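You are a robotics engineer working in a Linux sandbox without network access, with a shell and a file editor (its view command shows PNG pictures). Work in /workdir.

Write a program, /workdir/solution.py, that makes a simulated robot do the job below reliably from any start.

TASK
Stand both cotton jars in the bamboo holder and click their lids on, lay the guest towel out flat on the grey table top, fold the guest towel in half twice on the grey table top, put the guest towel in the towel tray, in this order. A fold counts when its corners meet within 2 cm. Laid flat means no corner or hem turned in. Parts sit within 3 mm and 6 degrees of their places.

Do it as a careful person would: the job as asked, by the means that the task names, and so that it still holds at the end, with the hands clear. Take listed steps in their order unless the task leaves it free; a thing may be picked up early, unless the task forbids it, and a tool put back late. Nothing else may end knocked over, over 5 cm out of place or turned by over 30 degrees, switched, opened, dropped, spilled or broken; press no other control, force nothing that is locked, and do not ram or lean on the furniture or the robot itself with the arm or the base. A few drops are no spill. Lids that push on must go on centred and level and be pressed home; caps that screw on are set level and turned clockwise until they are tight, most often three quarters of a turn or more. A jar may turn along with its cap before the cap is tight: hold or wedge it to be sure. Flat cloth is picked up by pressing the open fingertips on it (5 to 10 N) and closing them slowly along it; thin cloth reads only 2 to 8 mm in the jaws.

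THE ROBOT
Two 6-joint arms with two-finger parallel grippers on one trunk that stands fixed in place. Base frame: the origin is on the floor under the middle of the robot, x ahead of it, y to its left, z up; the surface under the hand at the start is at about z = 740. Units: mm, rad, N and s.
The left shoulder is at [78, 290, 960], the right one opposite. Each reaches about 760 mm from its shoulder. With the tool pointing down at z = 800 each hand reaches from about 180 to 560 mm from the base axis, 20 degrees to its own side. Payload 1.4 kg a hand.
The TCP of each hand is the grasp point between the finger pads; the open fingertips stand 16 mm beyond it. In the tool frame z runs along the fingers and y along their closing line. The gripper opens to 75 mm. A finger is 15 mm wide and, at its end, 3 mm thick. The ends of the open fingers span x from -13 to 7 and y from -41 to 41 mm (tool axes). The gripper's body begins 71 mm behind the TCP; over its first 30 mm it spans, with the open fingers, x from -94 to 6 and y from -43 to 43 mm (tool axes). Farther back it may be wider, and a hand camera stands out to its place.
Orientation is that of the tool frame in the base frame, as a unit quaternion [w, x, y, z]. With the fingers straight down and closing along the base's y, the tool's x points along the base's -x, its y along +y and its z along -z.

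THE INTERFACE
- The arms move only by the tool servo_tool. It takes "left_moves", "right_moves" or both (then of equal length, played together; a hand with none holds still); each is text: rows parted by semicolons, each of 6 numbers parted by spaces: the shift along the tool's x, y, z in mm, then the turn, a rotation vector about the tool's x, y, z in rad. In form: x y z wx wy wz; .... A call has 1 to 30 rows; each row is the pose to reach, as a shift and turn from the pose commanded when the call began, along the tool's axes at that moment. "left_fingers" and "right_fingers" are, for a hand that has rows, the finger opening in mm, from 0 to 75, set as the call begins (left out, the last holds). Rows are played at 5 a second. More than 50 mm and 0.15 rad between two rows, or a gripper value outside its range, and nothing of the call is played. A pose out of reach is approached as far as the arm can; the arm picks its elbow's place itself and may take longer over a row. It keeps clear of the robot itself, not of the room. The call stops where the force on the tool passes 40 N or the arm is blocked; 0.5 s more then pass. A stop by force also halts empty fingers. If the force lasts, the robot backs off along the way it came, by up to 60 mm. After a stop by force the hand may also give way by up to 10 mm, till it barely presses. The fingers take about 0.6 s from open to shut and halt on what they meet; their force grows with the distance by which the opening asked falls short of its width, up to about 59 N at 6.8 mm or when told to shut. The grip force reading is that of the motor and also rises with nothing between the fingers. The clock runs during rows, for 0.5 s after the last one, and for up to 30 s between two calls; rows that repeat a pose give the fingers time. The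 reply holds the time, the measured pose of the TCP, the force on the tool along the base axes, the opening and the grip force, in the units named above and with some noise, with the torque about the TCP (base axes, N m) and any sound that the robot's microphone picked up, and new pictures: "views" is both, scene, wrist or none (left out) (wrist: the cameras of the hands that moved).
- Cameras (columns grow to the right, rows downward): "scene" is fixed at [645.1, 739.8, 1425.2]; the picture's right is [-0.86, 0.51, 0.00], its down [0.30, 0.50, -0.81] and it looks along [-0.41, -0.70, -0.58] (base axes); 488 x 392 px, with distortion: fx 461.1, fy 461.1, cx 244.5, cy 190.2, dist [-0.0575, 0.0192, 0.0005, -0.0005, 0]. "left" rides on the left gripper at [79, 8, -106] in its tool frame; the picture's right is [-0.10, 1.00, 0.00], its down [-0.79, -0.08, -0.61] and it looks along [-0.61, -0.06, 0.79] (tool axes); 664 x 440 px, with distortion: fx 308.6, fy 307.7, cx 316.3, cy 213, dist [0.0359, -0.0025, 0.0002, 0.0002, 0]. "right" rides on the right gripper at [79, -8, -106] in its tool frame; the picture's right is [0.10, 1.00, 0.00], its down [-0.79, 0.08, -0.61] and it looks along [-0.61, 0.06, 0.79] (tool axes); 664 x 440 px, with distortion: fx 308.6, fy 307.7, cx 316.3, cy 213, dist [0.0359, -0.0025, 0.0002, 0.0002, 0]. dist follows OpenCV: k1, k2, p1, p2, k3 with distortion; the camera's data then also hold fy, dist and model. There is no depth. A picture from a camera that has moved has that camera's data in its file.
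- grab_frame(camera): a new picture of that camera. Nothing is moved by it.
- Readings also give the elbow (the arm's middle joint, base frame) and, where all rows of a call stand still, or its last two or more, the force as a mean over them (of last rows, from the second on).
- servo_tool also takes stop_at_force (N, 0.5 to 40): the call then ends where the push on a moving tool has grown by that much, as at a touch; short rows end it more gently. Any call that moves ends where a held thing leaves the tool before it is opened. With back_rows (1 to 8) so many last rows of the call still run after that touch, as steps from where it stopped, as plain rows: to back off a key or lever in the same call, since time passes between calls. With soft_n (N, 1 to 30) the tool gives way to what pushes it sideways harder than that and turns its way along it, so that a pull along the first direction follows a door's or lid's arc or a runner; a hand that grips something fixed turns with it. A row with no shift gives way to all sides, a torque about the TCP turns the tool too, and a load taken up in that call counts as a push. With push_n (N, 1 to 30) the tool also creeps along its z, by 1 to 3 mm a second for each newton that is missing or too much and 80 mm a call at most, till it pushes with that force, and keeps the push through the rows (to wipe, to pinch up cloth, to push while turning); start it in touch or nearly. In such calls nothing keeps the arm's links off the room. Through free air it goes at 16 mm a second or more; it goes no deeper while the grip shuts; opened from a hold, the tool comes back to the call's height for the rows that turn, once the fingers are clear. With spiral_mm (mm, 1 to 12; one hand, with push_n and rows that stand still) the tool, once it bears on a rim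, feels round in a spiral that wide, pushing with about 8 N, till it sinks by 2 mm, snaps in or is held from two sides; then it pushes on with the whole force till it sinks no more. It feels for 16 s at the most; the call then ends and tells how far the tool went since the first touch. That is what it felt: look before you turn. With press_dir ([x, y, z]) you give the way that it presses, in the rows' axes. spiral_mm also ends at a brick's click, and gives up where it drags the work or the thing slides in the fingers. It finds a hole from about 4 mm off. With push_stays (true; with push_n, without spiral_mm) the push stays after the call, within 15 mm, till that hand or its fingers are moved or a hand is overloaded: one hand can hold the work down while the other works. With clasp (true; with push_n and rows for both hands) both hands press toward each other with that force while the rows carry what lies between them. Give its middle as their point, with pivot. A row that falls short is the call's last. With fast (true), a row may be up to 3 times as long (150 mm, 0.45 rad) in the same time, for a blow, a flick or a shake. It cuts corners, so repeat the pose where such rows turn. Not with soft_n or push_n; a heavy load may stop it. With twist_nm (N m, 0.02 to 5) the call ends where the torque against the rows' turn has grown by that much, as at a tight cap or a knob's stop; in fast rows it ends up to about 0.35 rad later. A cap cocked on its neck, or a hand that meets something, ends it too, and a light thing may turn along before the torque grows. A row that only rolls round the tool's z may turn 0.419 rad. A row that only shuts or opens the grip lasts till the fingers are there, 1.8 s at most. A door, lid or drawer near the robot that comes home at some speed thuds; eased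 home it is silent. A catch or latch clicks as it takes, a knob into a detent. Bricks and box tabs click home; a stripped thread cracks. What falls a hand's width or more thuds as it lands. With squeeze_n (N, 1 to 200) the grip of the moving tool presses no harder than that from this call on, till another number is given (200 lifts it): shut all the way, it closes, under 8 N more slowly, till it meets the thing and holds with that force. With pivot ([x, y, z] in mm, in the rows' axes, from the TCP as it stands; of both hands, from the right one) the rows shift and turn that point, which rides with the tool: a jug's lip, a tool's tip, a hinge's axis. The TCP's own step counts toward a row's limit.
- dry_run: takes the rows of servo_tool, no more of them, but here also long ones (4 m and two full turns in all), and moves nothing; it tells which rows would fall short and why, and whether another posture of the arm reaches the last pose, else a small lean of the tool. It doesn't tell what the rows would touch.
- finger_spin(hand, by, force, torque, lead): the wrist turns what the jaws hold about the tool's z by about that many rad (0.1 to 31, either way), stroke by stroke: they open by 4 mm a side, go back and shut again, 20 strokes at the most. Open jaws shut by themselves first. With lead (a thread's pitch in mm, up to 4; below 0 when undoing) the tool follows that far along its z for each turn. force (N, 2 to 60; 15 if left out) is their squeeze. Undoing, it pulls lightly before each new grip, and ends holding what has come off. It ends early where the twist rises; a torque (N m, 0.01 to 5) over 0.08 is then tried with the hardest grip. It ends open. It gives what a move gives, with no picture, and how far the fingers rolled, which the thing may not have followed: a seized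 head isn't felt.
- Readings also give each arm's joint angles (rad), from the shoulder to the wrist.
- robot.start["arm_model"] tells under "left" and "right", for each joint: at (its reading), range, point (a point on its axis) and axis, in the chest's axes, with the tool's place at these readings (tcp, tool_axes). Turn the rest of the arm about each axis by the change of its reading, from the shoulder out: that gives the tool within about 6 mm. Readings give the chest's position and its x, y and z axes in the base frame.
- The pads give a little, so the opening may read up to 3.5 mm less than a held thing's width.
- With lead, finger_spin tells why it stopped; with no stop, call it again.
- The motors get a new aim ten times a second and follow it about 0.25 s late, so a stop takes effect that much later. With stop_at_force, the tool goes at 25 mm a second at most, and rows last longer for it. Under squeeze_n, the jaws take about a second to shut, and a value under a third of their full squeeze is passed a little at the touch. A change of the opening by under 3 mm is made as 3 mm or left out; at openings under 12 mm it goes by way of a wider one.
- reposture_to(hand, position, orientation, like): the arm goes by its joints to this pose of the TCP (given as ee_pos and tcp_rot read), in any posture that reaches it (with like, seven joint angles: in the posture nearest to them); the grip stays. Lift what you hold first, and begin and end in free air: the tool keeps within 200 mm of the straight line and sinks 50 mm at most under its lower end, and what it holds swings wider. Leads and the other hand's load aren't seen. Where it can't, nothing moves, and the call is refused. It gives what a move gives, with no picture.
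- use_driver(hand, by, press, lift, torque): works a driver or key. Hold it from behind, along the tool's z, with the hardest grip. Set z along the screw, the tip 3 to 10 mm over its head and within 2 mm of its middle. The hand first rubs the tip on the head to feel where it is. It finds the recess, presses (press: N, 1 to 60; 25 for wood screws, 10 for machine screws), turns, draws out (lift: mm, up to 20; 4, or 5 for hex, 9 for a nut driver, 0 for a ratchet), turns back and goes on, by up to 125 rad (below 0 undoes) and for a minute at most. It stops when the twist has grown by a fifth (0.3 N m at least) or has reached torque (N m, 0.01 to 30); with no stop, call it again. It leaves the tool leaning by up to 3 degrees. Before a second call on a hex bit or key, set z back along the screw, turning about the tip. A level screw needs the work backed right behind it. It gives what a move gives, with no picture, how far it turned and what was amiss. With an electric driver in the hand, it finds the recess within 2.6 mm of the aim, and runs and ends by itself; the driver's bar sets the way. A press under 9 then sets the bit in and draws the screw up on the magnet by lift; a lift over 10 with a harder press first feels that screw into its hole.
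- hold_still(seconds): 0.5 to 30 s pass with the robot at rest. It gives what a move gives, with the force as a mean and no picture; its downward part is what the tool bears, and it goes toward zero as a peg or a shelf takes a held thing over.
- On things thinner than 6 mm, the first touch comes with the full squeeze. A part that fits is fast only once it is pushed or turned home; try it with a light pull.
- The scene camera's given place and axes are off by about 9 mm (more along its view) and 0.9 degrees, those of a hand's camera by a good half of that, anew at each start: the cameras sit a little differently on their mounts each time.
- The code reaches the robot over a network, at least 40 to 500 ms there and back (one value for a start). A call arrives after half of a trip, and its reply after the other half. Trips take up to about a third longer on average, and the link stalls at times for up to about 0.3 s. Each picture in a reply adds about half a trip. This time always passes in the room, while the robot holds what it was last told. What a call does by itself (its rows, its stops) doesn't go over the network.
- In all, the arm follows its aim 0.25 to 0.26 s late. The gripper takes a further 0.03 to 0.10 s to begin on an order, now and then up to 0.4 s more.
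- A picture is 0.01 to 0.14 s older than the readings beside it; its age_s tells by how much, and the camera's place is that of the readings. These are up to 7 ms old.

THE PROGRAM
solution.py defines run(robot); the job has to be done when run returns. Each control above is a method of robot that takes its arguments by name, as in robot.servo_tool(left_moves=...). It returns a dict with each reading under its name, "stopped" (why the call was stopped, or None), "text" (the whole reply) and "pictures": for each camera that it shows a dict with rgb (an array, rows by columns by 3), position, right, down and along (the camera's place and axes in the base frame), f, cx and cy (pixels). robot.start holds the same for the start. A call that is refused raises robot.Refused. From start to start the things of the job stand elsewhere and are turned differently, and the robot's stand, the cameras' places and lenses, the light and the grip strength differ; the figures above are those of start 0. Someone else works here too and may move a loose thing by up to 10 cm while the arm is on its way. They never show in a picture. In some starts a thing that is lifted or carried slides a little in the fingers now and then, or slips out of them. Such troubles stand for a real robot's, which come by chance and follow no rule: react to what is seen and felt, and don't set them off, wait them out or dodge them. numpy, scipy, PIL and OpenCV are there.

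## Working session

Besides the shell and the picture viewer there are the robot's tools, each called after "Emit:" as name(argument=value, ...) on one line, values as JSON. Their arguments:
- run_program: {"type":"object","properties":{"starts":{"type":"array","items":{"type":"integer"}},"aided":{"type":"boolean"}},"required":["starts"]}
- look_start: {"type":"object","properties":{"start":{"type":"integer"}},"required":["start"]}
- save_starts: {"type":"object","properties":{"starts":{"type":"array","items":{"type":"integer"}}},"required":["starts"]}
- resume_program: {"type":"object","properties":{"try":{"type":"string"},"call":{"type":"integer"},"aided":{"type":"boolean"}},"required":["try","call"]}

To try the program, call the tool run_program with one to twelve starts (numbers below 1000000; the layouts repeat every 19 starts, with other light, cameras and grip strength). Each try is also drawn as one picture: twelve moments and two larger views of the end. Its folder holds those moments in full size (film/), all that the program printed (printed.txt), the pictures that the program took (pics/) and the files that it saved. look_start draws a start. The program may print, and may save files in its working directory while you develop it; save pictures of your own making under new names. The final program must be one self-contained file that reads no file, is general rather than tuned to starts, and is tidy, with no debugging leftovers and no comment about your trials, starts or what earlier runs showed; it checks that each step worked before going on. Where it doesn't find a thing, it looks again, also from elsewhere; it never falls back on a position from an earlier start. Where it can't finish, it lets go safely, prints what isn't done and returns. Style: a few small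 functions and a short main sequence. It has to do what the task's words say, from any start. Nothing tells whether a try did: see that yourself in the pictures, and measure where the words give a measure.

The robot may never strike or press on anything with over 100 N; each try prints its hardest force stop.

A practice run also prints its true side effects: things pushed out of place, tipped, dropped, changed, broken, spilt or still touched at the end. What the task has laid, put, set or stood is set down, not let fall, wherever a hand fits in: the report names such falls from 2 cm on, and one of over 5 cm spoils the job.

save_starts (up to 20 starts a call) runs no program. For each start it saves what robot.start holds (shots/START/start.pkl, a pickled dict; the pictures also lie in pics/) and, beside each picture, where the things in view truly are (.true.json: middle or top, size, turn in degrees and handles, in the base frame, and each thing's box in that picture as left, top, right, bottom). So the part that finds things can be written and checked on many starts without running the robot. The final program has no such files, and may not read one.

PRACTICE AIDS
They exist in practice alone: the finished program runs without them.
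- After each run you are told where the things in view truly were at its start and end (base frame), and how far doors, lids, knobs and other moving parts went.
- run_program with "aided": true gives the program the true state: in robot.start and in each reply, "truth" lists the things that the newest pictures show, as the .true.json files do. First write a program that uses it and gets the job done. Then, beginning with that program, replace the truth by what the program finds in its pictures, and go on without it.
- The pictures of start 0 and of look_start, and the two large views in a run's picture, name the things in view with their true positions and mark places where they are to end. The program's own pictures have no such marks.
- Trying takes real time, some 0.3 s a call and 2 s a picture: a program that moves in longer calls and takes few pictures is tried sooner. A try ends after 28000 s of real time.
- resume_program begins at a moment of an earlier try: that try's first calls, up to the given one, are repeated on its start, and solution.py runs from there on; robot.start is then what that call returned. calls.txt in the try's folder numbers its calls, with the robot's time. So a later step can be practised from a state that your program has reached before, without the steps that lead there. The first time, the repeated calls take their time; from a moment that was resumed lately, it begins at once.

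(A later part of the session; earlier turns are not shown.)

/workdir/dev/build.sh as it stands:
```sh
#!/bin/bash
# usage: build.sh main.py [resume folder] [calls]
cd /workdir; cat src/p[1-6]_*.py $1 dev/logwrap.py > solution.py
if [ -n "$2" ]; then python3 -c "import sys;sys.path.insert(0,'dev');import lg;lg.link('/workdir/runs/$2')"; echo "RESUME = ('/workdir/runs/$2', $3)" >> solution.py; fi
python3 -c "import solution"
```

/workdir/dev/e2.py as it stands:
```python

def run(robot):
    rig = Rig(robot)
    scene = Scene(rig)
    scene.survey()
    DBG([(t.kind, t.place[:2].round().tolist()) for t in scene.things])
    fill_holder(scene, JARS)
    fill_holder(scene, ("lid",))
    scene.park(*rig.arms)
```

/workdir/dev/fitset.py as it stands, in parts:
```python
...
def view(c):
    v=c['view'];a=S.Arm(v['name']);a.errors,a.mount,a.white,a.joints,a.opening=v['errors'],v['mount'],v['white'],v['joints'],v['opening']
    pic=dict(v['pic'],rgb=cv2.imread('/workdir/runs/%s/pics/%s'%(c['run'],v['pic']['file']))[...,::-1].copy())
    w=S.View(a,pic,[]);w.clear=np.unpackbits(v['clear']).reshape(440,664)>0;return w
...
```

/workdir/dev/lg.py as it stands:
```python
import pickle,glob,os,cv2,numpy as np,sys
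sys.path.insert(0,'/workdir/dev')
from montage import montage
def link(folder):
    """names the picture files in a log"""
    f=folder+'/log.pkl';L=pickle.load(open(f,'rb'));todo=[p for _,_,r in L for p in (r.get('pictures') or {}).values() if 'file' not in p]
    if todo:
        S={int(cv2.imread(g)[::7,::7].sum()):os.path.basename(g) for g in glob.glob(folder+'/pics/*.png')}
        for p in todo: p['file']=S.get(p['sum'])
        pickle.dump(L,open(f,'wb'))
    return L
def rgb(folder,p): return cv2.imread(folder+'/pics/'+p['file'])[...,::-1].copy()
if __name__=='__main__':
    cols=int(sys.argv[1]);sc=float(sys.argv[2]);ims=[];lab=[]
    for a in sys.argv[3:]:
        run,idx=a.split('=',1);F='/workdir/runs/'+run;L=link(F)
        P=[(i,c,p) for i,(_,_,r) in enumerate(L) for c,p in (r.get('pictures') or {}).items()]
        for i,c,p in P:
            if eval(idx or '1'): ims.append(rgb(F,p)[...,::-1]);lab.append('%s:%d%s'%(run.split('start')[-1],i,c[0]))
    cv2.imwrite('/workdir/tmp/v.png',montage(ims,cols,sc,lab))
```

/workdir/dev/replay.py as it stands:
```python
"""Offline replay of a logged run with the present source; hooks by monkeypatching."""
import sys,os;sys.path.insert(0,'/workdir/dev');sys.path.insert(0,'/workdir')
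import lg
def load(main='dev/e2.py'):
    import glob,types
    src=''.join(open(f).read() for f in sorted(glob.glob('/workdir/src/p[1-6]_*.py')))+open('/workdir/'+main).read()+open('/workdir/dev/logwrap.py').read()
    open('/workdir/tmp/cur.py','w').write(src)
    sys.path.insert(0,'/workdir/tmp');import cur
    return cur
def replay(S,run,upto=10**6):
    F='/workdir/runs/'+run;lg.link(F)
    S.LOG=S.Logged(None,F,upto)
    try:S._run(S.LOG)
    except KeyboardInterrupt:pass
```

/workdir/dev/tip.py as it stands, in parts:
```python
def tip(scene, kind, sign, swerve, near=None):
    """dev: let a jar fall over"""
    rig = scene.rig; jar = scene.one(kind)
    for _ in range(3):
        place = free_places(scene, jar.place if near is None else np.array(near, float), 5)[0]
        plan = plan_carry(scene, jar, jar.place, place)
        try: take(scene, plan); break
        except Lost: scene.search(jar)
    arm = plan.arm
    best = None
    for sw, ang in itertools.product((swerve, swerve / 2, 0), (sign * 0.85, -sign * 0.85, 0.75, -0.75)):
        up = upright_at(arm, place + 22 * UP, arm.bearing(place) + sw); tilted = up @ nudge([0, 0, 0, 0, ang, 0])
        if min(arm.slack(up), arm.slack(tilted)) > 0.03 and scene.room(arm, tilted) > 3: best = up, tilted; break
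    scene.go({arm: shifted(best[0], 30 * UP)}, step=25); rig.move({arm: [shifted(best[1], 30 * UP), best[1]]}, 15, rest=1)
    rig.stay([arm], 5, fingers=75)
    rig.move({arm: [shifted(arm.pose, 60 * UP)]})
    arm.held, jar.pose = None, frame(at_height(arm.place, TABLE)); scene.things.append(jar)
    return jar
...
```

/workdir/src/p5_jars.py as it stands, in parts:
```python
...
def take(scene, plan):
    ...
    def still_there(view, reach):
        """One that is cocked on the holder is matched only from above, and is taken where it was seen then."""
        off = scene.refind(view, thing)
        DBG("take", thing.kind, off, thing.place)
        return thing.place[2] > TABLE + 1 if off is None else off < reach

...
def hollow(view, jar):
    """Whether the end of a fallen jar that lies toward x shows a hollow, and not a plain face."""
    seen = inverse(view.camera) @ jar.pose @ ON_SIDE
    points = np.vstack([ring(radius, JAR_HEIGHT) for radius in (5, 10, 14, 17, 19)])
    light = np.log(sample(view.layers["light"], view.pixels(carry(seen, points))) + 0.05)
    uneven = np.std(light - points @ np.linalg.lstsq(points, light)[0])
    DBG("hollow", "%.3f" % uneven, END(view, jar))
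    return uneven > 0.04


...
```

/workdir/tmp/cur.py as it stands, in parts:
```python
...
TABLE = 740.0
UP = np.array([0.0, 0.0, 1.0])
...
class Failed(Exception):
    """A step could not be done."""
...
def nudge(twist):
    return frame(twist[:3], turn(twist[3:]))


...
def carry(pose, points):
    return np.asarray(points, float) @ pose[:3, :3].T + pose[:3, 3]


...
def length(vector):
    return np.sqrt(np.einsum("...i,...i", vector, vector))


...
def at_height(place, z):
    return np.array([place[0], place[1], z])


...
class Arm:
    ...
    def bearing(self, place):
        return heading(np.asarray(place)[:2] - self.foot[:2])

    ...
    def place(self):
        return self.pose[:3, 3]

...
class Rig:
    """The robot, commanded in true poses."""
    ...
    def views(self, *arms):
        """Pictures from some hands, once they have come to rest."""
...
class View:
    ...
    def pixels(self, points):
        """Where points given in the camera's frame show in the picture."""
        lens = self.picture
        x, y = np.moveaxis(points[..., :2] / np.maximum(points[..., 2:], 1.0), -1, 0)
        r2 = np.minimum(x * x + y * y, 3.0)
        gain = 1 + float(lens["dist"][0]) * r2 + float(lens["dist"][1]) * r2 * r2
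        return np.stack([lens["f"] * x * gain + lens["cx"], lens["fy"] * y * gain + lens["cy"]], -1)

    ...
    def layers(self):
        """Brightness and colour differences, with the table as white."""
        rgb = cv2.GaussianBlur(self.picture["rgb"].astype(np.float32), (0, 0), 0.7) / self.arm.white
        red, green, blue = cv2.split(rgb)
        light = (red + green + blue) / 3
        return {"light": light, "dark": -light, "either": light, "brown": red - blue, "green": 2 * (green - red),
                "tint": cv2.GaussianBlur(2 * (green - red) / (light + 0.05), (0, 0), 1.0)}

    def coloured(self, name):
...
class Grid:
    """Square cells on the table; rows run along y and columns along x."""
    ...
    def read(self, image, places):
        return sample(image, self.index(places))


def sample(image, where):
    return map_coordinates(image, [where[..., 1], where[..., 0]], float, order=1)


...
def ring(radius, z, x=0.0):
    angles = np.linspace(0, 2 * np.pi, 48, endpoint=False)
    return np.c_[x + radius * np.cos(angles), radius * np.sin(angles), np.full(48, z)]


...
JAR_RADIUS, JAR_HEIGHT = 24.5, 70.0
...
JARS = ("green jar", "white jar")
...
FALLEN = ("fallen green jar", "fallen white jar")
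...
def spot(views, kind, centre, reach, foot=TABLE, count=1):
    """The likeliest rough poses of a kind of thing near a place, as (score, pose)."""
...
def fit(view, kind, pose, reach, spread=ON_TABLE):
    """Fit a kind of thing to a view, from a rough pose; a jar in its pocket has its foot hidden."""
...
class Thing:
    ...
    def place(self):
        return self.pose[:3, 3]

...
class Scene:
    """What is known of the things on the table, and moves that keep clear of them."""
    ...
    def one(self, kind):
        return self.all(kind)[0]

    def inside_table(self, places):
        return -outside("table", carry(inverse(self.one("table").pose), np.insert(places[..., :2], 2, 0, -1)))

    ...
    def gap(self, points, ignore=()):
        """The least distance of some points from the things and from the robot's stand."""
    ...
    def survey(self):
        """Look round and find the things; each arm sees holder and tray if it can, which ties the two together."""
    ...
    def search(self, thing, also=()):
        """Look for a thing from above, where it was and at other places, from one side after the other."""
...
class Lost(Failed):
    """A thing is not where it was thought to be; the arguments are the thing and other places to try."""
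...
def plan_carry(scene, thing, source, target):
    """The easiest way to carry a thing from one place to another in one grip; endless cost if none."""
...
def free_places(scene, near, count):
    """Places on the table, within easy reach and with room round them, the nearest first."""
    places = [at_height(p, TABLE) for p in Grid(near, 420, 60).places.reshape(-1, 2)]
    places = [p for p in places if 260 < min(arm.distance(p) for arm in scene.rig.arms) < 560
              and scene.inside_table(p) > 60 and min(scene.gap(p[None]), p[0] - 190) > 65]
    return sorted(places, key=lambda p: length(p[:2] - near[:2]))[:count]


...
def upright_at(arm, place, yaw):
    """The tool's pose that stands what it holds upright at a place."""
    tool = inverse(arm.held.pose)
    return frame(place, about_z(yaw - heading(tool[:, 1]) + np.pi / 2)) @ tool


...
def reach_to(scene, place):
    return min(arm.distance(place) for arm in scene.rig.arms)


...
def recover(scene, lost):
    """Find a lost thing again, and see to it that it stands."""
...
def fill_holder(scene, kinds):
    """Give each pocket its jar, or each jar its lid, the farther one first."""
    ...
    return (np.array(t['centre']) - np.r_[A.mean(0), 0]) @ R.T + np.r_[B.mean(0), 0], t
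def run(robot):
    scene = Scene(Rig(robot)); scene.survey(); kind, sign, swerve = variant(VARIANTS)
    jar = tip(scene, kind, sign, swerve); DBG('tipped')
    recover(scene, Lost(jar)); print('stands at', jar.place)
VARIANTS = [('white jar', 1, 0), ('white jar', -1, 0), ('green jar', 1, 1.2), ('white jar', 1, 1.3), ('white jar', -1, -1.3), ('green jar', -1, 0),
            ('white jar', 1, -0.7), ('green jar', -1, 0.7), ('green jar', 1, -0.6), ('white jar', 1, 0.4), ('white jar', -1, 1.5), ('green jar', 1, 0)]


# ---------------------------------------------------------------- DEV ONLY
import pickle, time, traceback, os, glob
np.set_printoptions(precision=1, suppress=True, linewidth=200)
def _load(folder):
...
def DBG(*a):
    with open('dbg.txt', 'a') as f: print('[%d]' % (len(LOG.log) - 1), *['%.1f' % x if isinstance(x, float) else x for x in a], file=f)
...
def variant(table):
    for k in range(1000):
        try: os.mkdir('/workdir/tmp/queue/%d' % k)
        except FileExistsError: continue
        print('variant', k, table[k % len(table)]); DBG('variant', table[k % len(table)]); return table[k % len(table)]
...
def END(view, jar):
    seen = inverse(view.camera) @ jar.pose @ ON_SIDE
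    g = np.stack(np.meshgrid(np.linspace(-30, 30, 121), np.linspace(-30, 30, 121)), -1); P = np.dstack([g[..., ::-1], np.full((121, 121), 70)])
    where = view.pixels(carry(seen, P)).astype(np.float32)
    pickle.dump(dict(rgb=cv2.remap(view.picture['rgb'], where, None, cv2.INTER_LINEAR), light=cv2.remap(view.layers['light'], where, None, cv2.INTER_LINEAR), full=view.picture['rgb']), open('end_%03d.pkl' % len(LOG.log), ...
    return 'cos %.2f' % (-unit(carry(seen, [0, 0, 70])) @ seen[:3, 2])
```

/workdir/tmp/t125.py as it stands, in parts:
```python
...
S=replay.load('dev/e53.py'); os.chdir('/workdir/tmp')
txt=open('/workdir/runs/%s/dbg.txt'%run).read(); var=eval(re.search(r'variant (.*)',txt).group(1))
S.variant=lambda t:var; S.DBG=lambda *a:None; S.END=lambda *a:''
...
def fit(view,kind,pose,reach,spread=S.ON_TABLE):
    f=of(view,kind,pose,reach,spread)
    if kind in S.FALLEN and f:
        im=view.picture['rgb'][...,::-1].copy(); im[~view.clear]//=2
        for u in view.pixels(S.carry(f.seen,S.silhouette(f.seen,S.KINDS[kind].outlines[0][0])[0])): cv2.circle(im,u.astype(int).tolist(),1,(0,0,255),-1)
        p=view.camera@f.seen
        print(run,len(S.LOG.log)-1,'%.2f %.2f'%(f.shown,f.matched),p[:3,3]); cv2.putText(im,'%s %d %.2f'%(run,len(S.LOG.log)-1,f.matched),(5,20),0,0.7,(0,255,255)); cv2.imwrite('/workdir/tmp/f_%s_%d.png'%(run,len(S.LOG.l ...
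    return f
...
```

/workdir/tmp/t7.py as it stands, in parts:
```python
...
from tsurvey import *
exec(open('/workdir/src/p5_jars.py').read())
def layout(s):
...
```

```bash
cd /workdir; python3 - <<'E'
def sub(p,a,b):
    s=open(p).read(); assert s.count(a)==1,(p,a,s.count(a)); open(p,'w').write(s.replace(a,b))
P5='src/p5_jars.py'
sub(P5,'''    points = np.vstack([ring(radius, JAR_HEIGHT) for radius in (5, 10, 14, 17, 19)])
    light = np.log(sample(view.layers["light"], view.pixels(carry(seen, points))) + 0.05)
    uneven = np.std(light - points @ np.linalg.lstsq(points, light)[0])
    DBG("hollow", "%.3f" % uneven, END(view, jar))
    return uneven > 0.04
''','''    points = np.vstack([ring(radius, JAR_HEIGHT) for radius in (1, 7, 13, 19)])
    light = np.log(sample(view.layers["light"], view.pixels(carry(seen, points))) + 0.05)
    uneven = np.std(light - points @ np.linalg.lstsq(points, light)[0])
    usual_step = np.median(abs(np.diff(light.reshape(4, -1), axis=0)))
    DBG("hollow", "%.3f %.3f" % (uneven, usual_step), END(view, jar))
    return uneven > 0.05 and usual_step > 0.036
''')
sub(P5,'''        """One that is cocked on the holder is matched only from above, and is taken where it was seen then."""''',
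'''        """One that is cocked on the holder, or has fallen, is matched only from above; it is taken where it was seen then."""''')
sub(P5,'''return thing.place[2] > TABLE + 1 if off is None else off < reach''','''return (thing.place[2] > TABLE + 1 or thing.kind in FALLEN) if off is None else off < reach''')
E
ls runs/112_start157/pics | tail -8; ls runs/112_start155/pics | tail -5; python3 -c "
import cv2,numpy as np,glob
I=[]
for s in (157,155):
    F=sorted(glob.glob('runs/112_start%d/pics/*.png'%s))[-9:]
    I+=[cv2.imread(F[k]) for k in (0,2)]
cv2.imwrite('tmp/v.png',np.vstack([np.hstack(I[:2]),np.hstack(I[2:])]))"
```

```text
073_left.json
073_left.png
075_left.json
075_left.png
077_left.json
077_left.png
081_right.json
081_right.png
088_right.png
090_right.json
090_right.png
093_right.json
093_right.png
```

View /workdir/tmp/v.png

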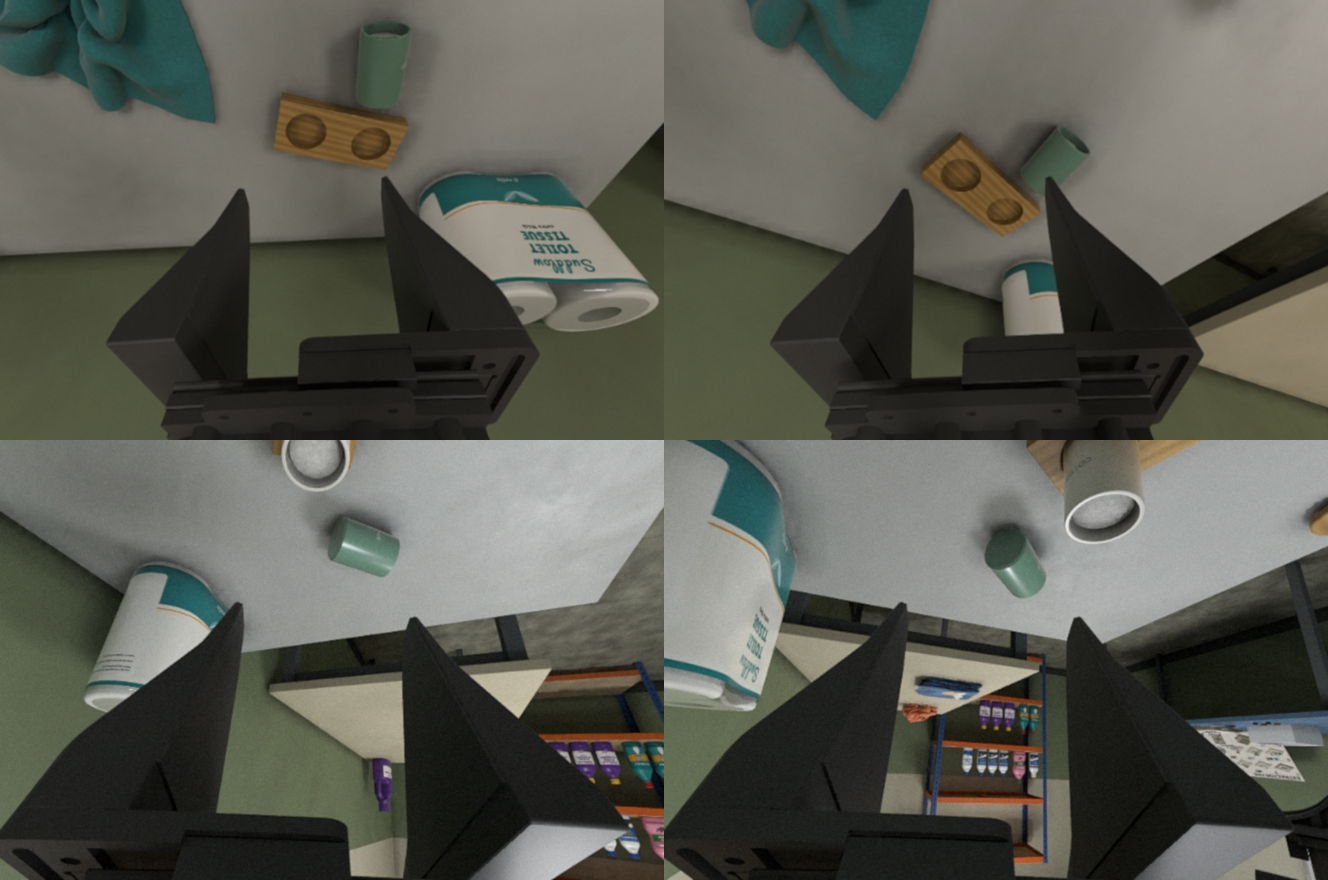

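```bash
cd /workdir; python3 - <<'E'
import cv2
s=open('dev/tip.py').read()
s=s.replace("""        place = free_places(scene, jar.place if near is None else np.array(near, float), 5)[0]
        plan = plan_carry(scene, jar, jar.place, place)
""","""        place = free_places(scene, jar.place, 5)[0]
        if near:
            P = [at_height(p, TABLE) for p in Grid((450, 200), 400, 15).places.reshape(-1, 2)]
            H = scene.one('holder')
            if near == 'far': P = sorted([p for p in P if 600 < reach_to(scene, p) < 630 and p[0] < 660 and scene.gap(p[None]) > 85 and scene.inside_table(p) > 150], key=lambda p: length(p - jar.place))
            else: P = sorted([p for p in P if 300 < reach_to(scene, p) < 540 and scene.gap(p[None], [H, jar]) > 80 and 50 < scene.gap(p[None], [jar]) < 65], key=lambda p: length(p - jar.place))
            place = next((p for p in P[:30] if plan_carry(scene, jar, jar.place, p).cost < 9), place)
        plan = plan_carry(scene, jar, jar.place, place)
""").replace("best = up, tilted; break\n","best = up, tilted; break\n    if best is None: raise Failed('no tip')\n")
s=s.replace("up = upright_at(arm, place + 22 * UP, arm.bearing(place) + sw); tilted = up @ nudge([0, 0, 0, 0, ang, 0])","up = upright_at(arm, place + 22 * UP, arm.bearing(place) + sw); tilted = up @ nudge([0, 0, 0, 0, ang, 0] if near != 'far' else [0, 0, 0, 0.85 * ang, 0, 0])")
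sig=[cv2.resize(cv2.imread('runs/112_start%d/pics/000_scene.png'%k),(4,3),interpolation=cv2.INTER_AREA)[...,1].ravel().tolist() for k in (155,157)]
s+='''
def run(robot):
    sig = cv2.resize(robot.start['pictures']['scene']['rgb'], (4, 3), interpolation=cv2.INTER_AREA)[..., 1].ravel().astype(int)
    scene = Scene(Rig(robot)); scene.survey()
    if min(abs(sig - x).max() for x in np.array(%r)) < 2:
        DBG('tipped'); return fill_holder(scene, JARS)
    jar = tip(scene, *variant(VARIANTS)); DBG('tipped')
    recover(scene, Lost(jar)); print('stands at', jar.place)
VARIANTS = [('white jar', 1, 0), ('white jar', -1, 0, 'far'), ('green jar', 1, 1.2, 'holder'), ('white jar', 1, 1.3, 'holder'), ('white jar', -1, -1.3, 'holder'), ('green jar', 1, 0, 'far'),
            ('white jar', 1, 0, 'holder'), ('white jar', -1, 0)]
'''%sig
open('dev/e54.py','w').write(s)
E
rm -rf tmp/queue; mkdir tmp/queue; dev/build.sh dev/e54.py
```

```text
(no output)
```

Emit:
run_program(starts=[155,157,131,135,137,140,143,146,133,144])

```text
start 155: the program ran to its end; ended at 263 s after 69 calls; force stops 0; side effects: none; picture: runs/115_start155/film.png
truly, at the start (base frame, mm): bamboo holder middle [528.0, -135.0, 750.0], turned -165.0 degrees; cotton bud jar middle [588.0, 68.0, 775.0], turned 72.0 degrees; cotton pad jar middle [691.0, -86.0, 775.0], turned -125.0 degrees; bamboo lid middle [336.0, -29.0, 754.0], turned -161.0 degrees; bamboo lid middle [383.0, 39.0, 754.0], turned -58.0 degrees; guest towel middle [315.0, -297.0, 758.0], its own corners [[265.0, -260.0, 743.0], [259.0, -389.0, 743.0], [493.0, -296.0, 743.0], [232.0, -220.0, 779.0]], 31% lying open; grey table top top [380.0, -380.0, 740.0], turned -135.0 degrees; tray top [9.0, -540.0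, 746.0], turned -135.0 degrees; towel tray middle [9.0, -540.0, 752.0], turned -135.0 degrees
truly, at the end (base frame, mm): bamboo holder middle [533.0, -132.0, 750.0], turned -166.0 degrees; cotton bud jar middle [574.0, -122.0, 783.0], turned 54.0 degrees; cotton pad jar middle [491.0, -143.0, 783.0], turned -150.0 degrees; bamboo lid middle [336.0, -29.0, 754.0], turned -161.0 degrees; bamboo lid middle [383.0, 39.0, 754.0], turned -58.0 degrees; guest towel middle [315.0, -297.0, 758.0], its own corners [[265.0, -260.0, 743.0], [259.0, -389.0, 743.0], [493.0, -296.0, 743.0], [232.0, -220.0, 779.0]], 31% lying open; grey table top top [380.0, -380.0, 740.0], turned -135.0 degrees; tray top [9.0, -540.0, 746.0], turned -135.0 degrees
calls 70 clock 262.6 real 461

start 157: the program ran to its end; ended at 180 s after 55 calls; force stops 0; side effects: none; picture: runs/115_start157/film.png
truly, at the start (base frame, mm): bamboo holder middle [599.0, 333.0, 750.0], turned 74.0 degrees; cotton bud jar middle [275.0, 384.0, 775.0], turned -85.0 degrees; cotton pad jar middle [381.0, 274.0, 775.0], turned 166.0 degrees; bamboo lid middle [194.0, 399.0, 754.0], turned -8.0 degrees; bamboo lid middle [254.0, 213.0, 754.0], turned 53.0 degrees; guest towel middle [418.0, 78.0, 758.0], its own corners [[357.0, 92.0, 743.0], [402.0, -33.0, 743.0], [576.0, 176.0, 743.0], [311.0, 115.0, 768.0]], 34% lying open; grey table top top [488.0, 50.0, 740.0], turned -90.0 degrees; tray top [338.0, -325.0, 746.0], turned -90.0 degrees; towel tray middle [338.0, -325.0, 752.0], turned -90.0 degrees
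truly, at the end (base frame, mm): bamboo holder middle [600.0, 333.0, 750.0], turned 75.0 degrees; cotton bud jar middle [587.0, 291.0, 783.0], turned -152.0 degrees; cotton pad jar middle [610.0, 374.0, 783.0], turned 179.0 degrees; bamboo lid middle [194.0, 399.0, 754.0], turned -8.0 degrees; bamboo lid middle [254.0, 213.0, 754.0], turned 53.0 degrees; guest towel middle [418.0, 78.0, 758.0], its own corners [[357.0, 92.0, 743.0], [402.0, -33.0, 743.0], [576.0, 176.0, 743.0], [311.0, 115.0, 768.0]], 34% lying open; tray top [338.0, -325.0, 746.0], turned -90.0 degrees; towel tray middle [338.0, -325.0, 752.0], turned -90.0 degrees; pack of toilet rolls middle [738.0, 570.0, 840.0], turned -95.0 degrees
calls 56 clock 180.0 real 300

start 131: the program ran to its end; ended at 122 s after 34 calls; force stops 0; side effects: none; picture: runs/115_start131/film.png
truly, at the start (base frame, mm): bamboo holder middle [502.0, 500.0, 750.0], turned -74.0 degrees; cotton bud jar middle [475.0, 239.0, 775.0], turned 97.0 degrees; cotton pad jar middle [337.0, 282.0, 775.0], turned 61.0 degrees; bamboo lid middle [599.0, 256.0, 754.0], turned -35.0 degrees; bamboo lid middle [280.0, 175.0, 754.0], turned -79.0 degrees; guest towel middle [404.0, 33.0, 758.0], its own corners [[347.0, 11.0, 743.0], [436.0, -78.0, 743.0], [520.0, 171.0, 743.0], [295.0, 40.0, 780.0]], 35% lying open; grey table top top [538.0, 0.0, 740.0], turned -90.0 degrees; tray top [388.0, -375.0, 746.0], turned -90.0 degrees; towel tray middle [388.0, -375.0, 752.0], turned -90.0 degrees
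truly, at the end (base frame, mm): bamboo holder middle [502.0, 500.0, 750.0], turned -74.0 degrees; cotton bud jar middle [475.0, 239.0, 775.0], turned 97.0 degrees; cotton pad jar middle [640.0, 140.0, 775.0], turned 74.0 degrees; bamboo lid middle [599.0, 256.0, 754.0], turned -35.0 degrees; bamboo lid middle [280.0, 175.0, 754.0], turned -79.0 degrees; guest towel middle [404.0, 33.0, 758.0], its own corners [[347.0, 11.0, 743.0], [436.0, -78.0, 743.0], [520.0, 171.0, 743.0], [295.0, 40.0, 780.0]], 35% lying open; grey table top top [538.0, 0.0, 740.0], turned -90.0 degrees; tray top [388.0, -375.0, 746.0], turned -90.0 degrees; towel tray middle [388.0, -375.0, 752.0], turned -90.0 degrees; pack of toilet rolls middle [788.0, 520.0, 840.0], turned -95.0 degrees
variant 5 ('green jar', 1, 0, 'far')
stands at [634.8 141.4 740. ]
calls 35 clock 122.2 real 245

start 135: the program ran to its end; ended at 229 s after 74 calls; force stops 0; side effects: none; picture: runs/115_start135/film.png
truly, at the start (base frame, mm): bamboo holder middle [498.0, 174.0, 750.0], turned 20.0 degrees; cotton bud jar middle [340.0, 205.0, 775.0], turned 112.0 degrees; cotton pad jar middle [276.0, 378.0, 775.0], turned 85.0 degrees; bamboo lid middle [457.0, 432.0, 754.0], turned 118.0 degrees; bamboo lid middle [314.0, 112.0, 754.0], turned 47.0 degrees; guest towel middle [356.0, -110.0, 758.0], its own corners [[307.0, -137.0, 743.0], [416.0, -202.0, 743.0], [403.0, 61.0, 743.0], [247.0, -154.0, 773.0]], 33% lying open; grey table top top [538.0, -100.0, 740.0], turned -90.0 degrees; tray top [388.0, -475.0, 746.0], turned -90.0 degrees; towel tray middle [388.0, -475.0, 752.0], turned -90.0 degrees
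truly, at the end (base frame, mm): bamboo holder middle [498.0, 174.0, 750.0], turned 20.0 degrees; cotton bud jar middle [394.0, 271.0, 775.0], turned -38.0 degrees; cotton pad jar middle [276.0, 378.0, 775.0], turned 85.0 degrees; bamboo lid middle [457.0, 432.0, 754.0], turned 118.0 degrees; bamboo lid middle [314.0, 112.0, 754.0], turned 47.0 degrees; guest towel middle [356.0, -110.0, 758.0], its own corners [[307.0, -137.0, 743.0], [416.0, -202.0, 743.0], [403.0, 61.0, 743.0], [247.0, -154.0, 773.0]], 33% lying open; grey table top top [538.0, -100.0, 740.0], turned -90.0 degrees; tray top [388.0, -475.0, 746.0], turned -90.0 degrees; towel tray middle [388.0, -475.0, 752.0], turned -90.0 degrees
variant 6 ('white jar', 1, 0, 'holder')
stands at [402.  271.3 740. ]
calls 75 clock 228.9 real 344

start 137: the program ran to its end; ended at 166 s after 57 calls; force stops 0; side effects: none; picture: runs/115_start137/film.png
truly, at the start (base frame, mm): bamboo holder middle [536.0, 234.0, 750.0], turned 49.0 degrees; cotton bud jar middle [436.0, 80.0, 775.0], turned -23.0 degrees; cotton pad jar middle [416.0, -7.0, 775.0], turned 83.0 degrees; bamboo lid middle [277.0, 77.0, 754.0], turned -22.0 degrees; bamboo lid middle [291.0, 166.0, 754.0], turned 78.0 degrees; guest towel middle [448.0, -186.0, 758.0], its own corners [[393.0, -193.0, 743.0], [462.0, -296.0, 743.0], [579.0, -62.0, 743.0], [335.0, -179.0, 771.0]], 32% lying open; grey table top top [538.0, -200.0, 740.0], turned -90.0 degrees; tray top [388.0, -575.0, 746.0], turned -90.0 degrees
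truly, at the end (base frame, mm): bamboo holder middle [540.0, 233.0, 750.0], turned 51.0 degrees; cotton bud jar middle [415.0, 96.0, 775.0], turned 130.0 degrees; cotton pad jar middle [416.0, -7.0, 775.0], turned 83.0 degrees; bamboo lid middle [277.0, 77.0, 754.0], turned -22.0 degrees; bamboo lid middle [291.0, 166.0, 754.0], turned 78.0 degrees; guest towel middle [448.0, -186.0, 758.0], its own corners [[393.0, -193.0, 743.0], [462.0, -296.0, 743.0], [579.0, -62.0, 743.0], [335.0, -179.0, 771.0]], 32% lying open; grey table top top [538.0, -200.0, 740.0], turned -90.0 degrees; tray top [388.0, -575.0, 746.0], turned -90.0 degrees; towel tray middle [388.0, -575.0, 752.0], turned -90.0 degrees
variant 0 ('white jar', 1, 0)
stands at [422.2  98.3 740. ]
calls 58 clock 165.7 real 293

start 140: the program ran to its end; ended at 129 s after 38 calls; force stops 0; side effects: none; picture: runs/115_start140/film.png
truly, at the start (base frame, mm): bamboo holder middle [596.0, 190.0, 750.0], turned 65.0 degrees; cotton bud jar middle [530.0, 389.0, 775.0], turned -25.0 degrees; cotton pad jar middle [336.0, 105.0, 775.0], turned 154.0 degrees; bamboo lid middle [249.0, 41.0, 754.0], turned -154.0 degrees; bamboo lid middle [331.0, 231.0, 754.0], turned 178.0 degrees; guest towel middle [413.0, -127.0, 757.0], its own corners [[357.0, -146.0, 743.0], [448.0, -235.0, 743.0], [534.0, 9.0, 743.0], [287.0, -106.0, 770.0]], 36% lying open; grey table top top [538.0, -100.0, 740.0], turned -90.0 degrees; tray top [388.0, -475.0, 746.0], turned -90.0 degrees; towel tray middle [388.0, -475.0, 752.0], turned -90.0 degrees
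truly, at the end (base frame, mm): bamboo holder middle [596.0, 190.0, 750.0], turned 65.0 degrees; cotton bud jar middle [488.0, 541.0, 765.0], turned 105.0 degrees; bamboo lid middle [331.0, 231.0, 754.0], turned 178.0 degrees; guest towel middle [413.0, -127.0, 757.0], its own corners [[357.0, -146.0, 743.0], [448.0, -235.0, 743.0], [534.0, 9.0, 743.0], [287.0, -106.0, 770.0]], 36% lying open; grey table top top [538.0, -100.0, 740.0], turned -90.0 degrees; tray top [388.0, -475.0, 746.0], turned -90.0 degrees; towel tray middle [388.0, -475.0, 752.0], turned -90.0 degrees; pack of toilet rolls middle [788.0, 420.0, 840.0], turned -95.0 degrees
variant 7 ('white jar', -1, 0)
Unseen('the white jar is not to be found') ['recover', 'stand_up', 'recover', 'search']
calls 39 clock 128.5 real 251

start 143: the program ran to its end; ended at 139 s after 38 calls; force stops 0; side effects: none; picture: runs/115_start143/film.png
truly, at the start (base frame, mm): bamboo holder middle [490.0, 295.0, 750.0], turned 89.0 degrees; cotton bud jar middle [331.0, 301.0, 775.0], turned -62.0 degrees; cotton pad jar middle [216.0, 346.0, 775.0], turned 2.0 degrees; bamboo lid middle [185.0, 492.0, 754.0], turned 94.0 degrees; bamboo lid middle [388.0, 391.0, 754.0], turned -104.0 degrees; guest towel middle [354.0, -7.0, 758.0], its own corners [[306.0, -39.0, 743.0], [415.0, -108.0, 745.0], [418.0, 162.0, 743.0], [257.0, -40.0, 774.0]], 34% lying open; grey table top top [488.0, 0.0, 740.0], turned -90.0 degrees; tray top [338.0, -375.0, 746.0], turned -90.0 degrees
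truly, at the end (base frame, mm): bamboo holder middle [490.0, 295.0, 750.0], turned 89.0 degrees; cotton bud jar middle [635.0, 406.0, 775.0], turned -118.0 degrees; cotton pad jar middle [216.0, 346.0, 775.0], turned 2.0 degrees; bamboo lid middle [185.0, 492.0, 754.0], turned 94.0 degrees; bamboo lid middle [388.0, 391.0, 754.0], turned -104.0 degrees; guest towel middle [354.0, -7.0, 758.0], its own corners [[306.0, -39.0, 743.0], [415.0, -108.0, 745.0], [418.0, 162.0, 743.0], [257.0, -40.0, 774.0]], 34% lying open; grey table top top [488.0, 0.0, 740.0], turned -90.0 degrees; tray top [338.0, -375.0, 746.0], turned -90.0 degrees; towel tray middle [338.0, -375.0, 752.0], turned -90.0 degrees; pack of toilet rolls middle [739.0, 520.0, 840.0], turned -95.0 degrees
variant 1 ('white jar', -1, 0, 'far')
stands at [642.  405.9 740. ]
calls 39 clock 138.9 real 270

start 146: the program ran to its end; ended at 191 s after 56 calls; force stops 0; side effects: none; picture: runs/115_start146/film.png
truly, at the start (base frame, mm): bamboo holder middle [537.0, 235.0, 750.0], turned 77.0 degrees; cotton bud jar middle [445.0, 381.0, 775.0], turned -2.0 degrees; cotton pad jar middle [394.0, 156.0, 775.0], turned -144.0 degrees; bamboo lid middle [290.0, 52.0, 754.0], turned 165.0 degrees; bamboo lid middle [236.0, 148.0, 754.0], turned -130.0 degrees; guest towel middle [436.0, -98.0, 758.0], its own corners [[379.0, -95.0, 743.0], [422.0, -212.0, 743.0], [588.0, 24.0, 743.0], [330.0, -61.0, 778.0]], 36% lying open; grey table top top [538.0, -100.0, 740.0], turned -90.0 degrees; tray top [388.0, -475.0, 746.0], turned -90.0 degrees
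truly, at the end (base frame, mm): bamboo holder middle [537.0, 235.0, 750.0], turned 77.0 degrees; cotton bud jar middle [481.0, 407.0, 775.0], turned -177.0 degrees; cotton pad jar middle [394.0, 156.0, 775.0], turned -144.0 degrees; guest towel middle [436.0, -98.0, 758.0], its own corners [[379.0, -95.0, 743.0], [422.0, -212.0, 743.0], [588.0, 24.0, 743.0], [330.0, -61.0, 778.0]], 36% lying open; grey table top top [538.0, -100.0, 740.0], turned -90.0 degrees; tray top [388.0, -475.0, 746.0], turned -90.0 degrees; towel tray middle [388.0, -475.0, 752.0], turned -90.0 degrees; pack of toilet rolls middle [788.0, 420.0, 840.0], turned -95.0 degrees
variant 3 ('white jar', 1, 1.3, 'holder')
stands at [486.9 406.8 740. ]
calls 57 clock 190.9 real 337

start 133: the program ran to its end; ended at 193 s after 57 calls; force stops 0; side effects: none; picture: runs/115_start133/film.png
truly, at the start (base frame, mm): bamboo holder middle [527.0, 192.0, 750.0], turned -112.0 degrees; cotton bud jar middle [230.0, 400.0, 775.0], turned 92.0 degrees; cotton pad jar middle [349.0, 171.0, 775.0], turned 56.0 degrees; bamboo lid middle [243.0, 314.0, 754.0], turned -116.0 degrees; bamboo lid middle [349.0, 297.0, 754.0], turned -87.0 degrees; guest towel middle [405.0, -76.0, 758.0], its own corners [[349.0, -105.0, 743.0], [450.0, -182.0, 743.0], [497.0, 75.0, 743.0], [314.0, -78.0, 775.0]], 33% lying open; grey table top top [538.0, -100.0, 740.0], turned -90.0 degrees; tray top [388.0, -475.0, 746.0], turned -90.0 degrees
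truly, at the end (base frame, mm): bamboo holder middle [527.0, 192.0, 750.0], turned -112.0 degrees; cotton bud jar middle [230.0, 400.0, 775.0], turned 92.0 degrees; cotton pad jar middle [396.0, 127.0, 775.0], turned -142.0 degrees; bamboo lid middle [243.0, 314.0, 754.0], turned -116.0 degrees; bamboo lid middle [349.0, 297.0, 754.0], turned -87.0 degrees; guest towel middle [405.0, -75.0, 757.0], its own corners [[349.0, -105.0, 743.0], [450.0, -182.0, 743.0], [501.0, 75.0, 743.0], [323.0, -74.0, 762.0]], 34% lying open; grey table top top [538.0, -100.0, 740.0], turned -90.0 degrees; tray top [388.0, -475.0, 746.0], turned -90.0 degrees; towel tray middle [388.0, -475.0, 752.0], turned -90.0 degrees
variant 2 ('green jar', 1, 1.2, 'holder')
stands at [413.1 132.5 740. ]
calls 58 clock 193.0 real 338

start 144: the program ran to its end; ended at 286 s after 85 calls; force stops 0; side effects: none; picture: runs/115_start144/film.png
truly, at the start (base frame, mm): bamboo holder middle [607.0, 335.0, 750.0], turned 56.0 degrees; cotton bud jar middle [273.0, 422.0, 775.0], turned -51.0 degrees; cotton pad jar middle [416.0, 393.0, 775.0], turned -167.0 degrees; bamboo lid middle [342.0, 190.0, 754.0], turned -106.0 degrees; bamboo lid middle [313.0, 319.0, 754.0], turned -6.0 degrees; guest towel middle [460.0, -5.0, 759.0], its own corners [[412.0, -36.0, 743.0], [526.0, -90.0, 743.0], [503.0, 169.0, 743.0], [350.0, -48.0, 770.0]], 31% lying open; grey table top top [538.0, 0.0, 740.0], turned -90.0 degrees; tray top [388.0, -375.0, 746.0], turned -90.0 degrees; towel tray middle [388.0, -375.0, 752.0], turned -90.0 degrees
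truly, at the end (base frame, mm): bamboo holder middle [607.0, 335.0, 750.0], turned 56.0 degrees; cotton bud jar middle [436.0, 258.0, 775.0], turned -37.0 degrees; cotton pad jar middle [416.0, 393.0, 775.0], turned -167.0 degrees; bamboo lid middle [352.0, 187.0, 754.0], turned -108.0 degrees; bamboo lid middle [313.0, 319.0, 754.0], turned -6.0 degrees; guest towel middle [460.0, -5.0, 759.0], its own corners [[412.0, -36.0, 743.0], [526.0, -90.0, 743.0], [503.0, 169.0, 743.0], [350.0, -48.0, 770.0]], 31% lying open; grey table top top [538.0, 0.0, 740.0], turned -90.0 degrees; tray top [388.0, -375.0, 746.0], turned -90.0 degrees; towel tray middle [388.0, -375.0, 752.0], turned -90.0 degrees
variant 4 ('white jar', -1, -1.3, 'holder')
stands at [424.8 264.5 740. ]
calls 86 clock 285.2 real 415
```

```bash
cd /workdir; for d in runs/115_start{155,157,140,144,137,133}; do echo "== $d"; sed -n '/tipped/,$p' $d/dbg.txt | cut -c1-130 | grep -v "at grip\|confirm\|support" | head -30; done; cat > tmp/t127.py <<'E'
import sys,os;sys.path.insert(0,'/workdir/dev')
import replay,numpy as np,cv2,pickle,re
run=sys.argv[1]
S=replay.load('dev/e54.py'); os.chdir('/workdir/tmp')
txt=open('/workdir/runs/%s/dbg.txt'%run).read(); var=eval(re.search(r'variant (.*)',txt).group(1))
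S.variant=lambda t:var; S.DBG=lambda *a:None; S.END=lambda *a:''
of=S.fallen_pose
def fp(sc,jar,views):
    print(jar.place,len(views)); 
    for s,g in S.spot(views,jar.kind,jar.place,500,count=4):
        print('%.2f'%s,g[:3,3],[f and '%.2f %.2f'%(f.shown,f.matched) for f in (S.fit(v,jar.kind,g,8) for v in views)])
    cv2.imwrite('/workdir/tmp/v.png',np.vstack([np.hstack([v.picture['rgb'][...,::-1],np.dstack([v.coloured('glow')*255*v.clear]*3).astype(np.uint8)]) for v in views[:3]]))
    return of(sc,jar,views)
S.fallen_pose=fp
try: replay.replay(S,run)
except Exception as e: print(repr(e))
E
python3 tmp/t127.py 115_start140
```

```text
== runs/115_start155
[28] tipped
[28] PLAN white jar right [45.  35.  18.9] 1.6
[30] take white jar 0.3 [580.7  65.1 740. ]
[32] take white jar 1.1 [579.7  65.5 740. ]
[36] held white jar [0. 0. 0.] [0. 0. 0.] 0.40
[42] held white jar [-1.1 -3.2 -3.3] [ 2.1 -4.  18.3] 0.45
[44] down False [7.6 2.7 6.8] [-1.3 -1.   6.3]
[45] held white jar [0. 0. 0.] [0. 0. 0.] 0.40
[46] spiral [12.7  4.5  0.1] [-0.3  0.3  2.4] {'the right tool went since the first touch': [-2.9, -1.1, -8.0], 'stopped in row 4 
[47] down False [-0.1  0.4 -2.7] [-3.2 -0.4  0.4]
[50] PLAN green jar right [55.  48.4 20. ] 3.2
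[52] take green jar 3.3 [687.  -87.5 740. ]
[54] take green jar 0.3 [686.9 -87.7 740. ]
[58] held green jar [-0.  -0.1 -2.3] [ 0.4 -0.8 -9.3] 0.80
[64] held green jar [-0.8 -0.2  0.1] [  1.   -1.7 -12.2] 0.86
[66] down False [1.5 1.6 0.5] [ 0.7 -0.1  3.2]
== runs/115_start157
[25] tipped
[25] PLAN green jar left [30.  -5.   7.3] 1.0
[28] take green jar 0.7 [381.1 271.  740. ]
[30] take green jar 0.3 [381.  270.7 740. ]
[34] held green jar [ 0.6 -0.2 -1.2] [-0.3  0.1 -0.8] 1.03
[36] down True [0.4 0.2 9.5] [5.9 0.  3.1]
[37] held green jar [ 2.4  0.2 -2.9] [  0.1   3.1 -27.4] 0.93
[38] spiral [ 8.6  0.9 -1.4] [0.5 0.1 1.9] {'the left tool went since the first touch': [6.6, 1.0, -10.9], 'stopped in row 4 (left
[39] down False [ 2.3  0.2 -0.9] [6.5 0.9 1.1]
[42] PLAN white jar left [20.  66.1 -1.3] 1.5
[44] take white jar 1.1 [274.3 381.5 740. ]
[46] take white jar 0.8 [274.2 382.4 740. ]
[50] held white jar [ 0.8 -0.5 -3.8] [ 0.  -0.4 -4.5] 0.71
[52] down False [-1.4  0.6 -0.7] [-1.6  0.4  2.2]
== runs/115_start140
[32] tipped
== runs/115_start144
[36] tipped
[49] hollow 0.017 0.025 cos 0.39
[49] FALLEN [419.4 323.3 740. ] 113.1 left -100.0 0.3 inf
[52] take fallen white jar 1.7 [418.  324.3 740. ]
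[54] take fallen white jar 1.2 [417.8 325.5 740. ]
[70] hollow 0.105 0.052 cos 0.50
[70] FALLEN [416.5 265.7 740. ] -112.0 left 58.0 0.6 0.6
[72] take fallen white jar 1.5 [415.5 266.8 740. ]
[74] take fallen white jar 1.4 [415.5 268.2 740. ]
[79] held white jar [ 0.1 -1.  -1.5] [-1.4 -1.3 25.2] 0.50
[81] down False [ 8.8 -6.   0. ] [-3.8  3.  12.9]
== runs/115_start137
[32] tipped
[40] hollow 0.089 0.057 cos 0.51
[40] FALLEN [551.  120.7 740. ] 143.5 left -42.0 1.0 1.0
[42] take fallen white jar None [551.  120.7 740. ]
[44] take fallen white jar 4.0 [554.4 118.7 740. ]
[49] held white jar [ -0.2  -3.9 -10.4] [ 5.5  5.5 42.5] 0.73
[51] down True [ 1.2 -1.7  8.4] [1.  0.5 4.1]
[52] held white jar [ 0.4 -0.4 -0.4] [ 0.3 -0.6  0.5] 0.78
[53] down False [ 0.7 -2.1  6.2] [-0.6  1.9 22.3]
== runs/115_start133
[32] tipped
[41] hollow 0.199 0.097 cos 0.51
[41] FALLEN [403.6 136.7 740. ] -133.7 left 52.0 0.3 0.3
[44] take fallen green jar 1.7 [402.7 138.2 740. ]
[46] take fallen green jar 0.8 [402.9 137.4 740. ]
[51] held green jar [-0.3 -0.4 -0.5] [-0.6 -0.  38.3] 0.64
[53] down False [12.2 -7.1  0.2] [-2.8  1.7 10. ]
[535.2 502.6 740. ] 3
0.96 [502.7 540.1 740. ] ['1.00 0.51', '1.00 0.44', '0.93 0.52']
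0.77 [1030.2  440.1  740. ] [None, '1.00 0.25', None]
0.63 [855.2 302.6 740. ] ['1.00 0.29', None, '1.00 0.23']
0.49 [900.2 300.1 740. ] ['1.00 0.21', None, '1.00 0.26']
Unseen('the white jar is not to be found')
```

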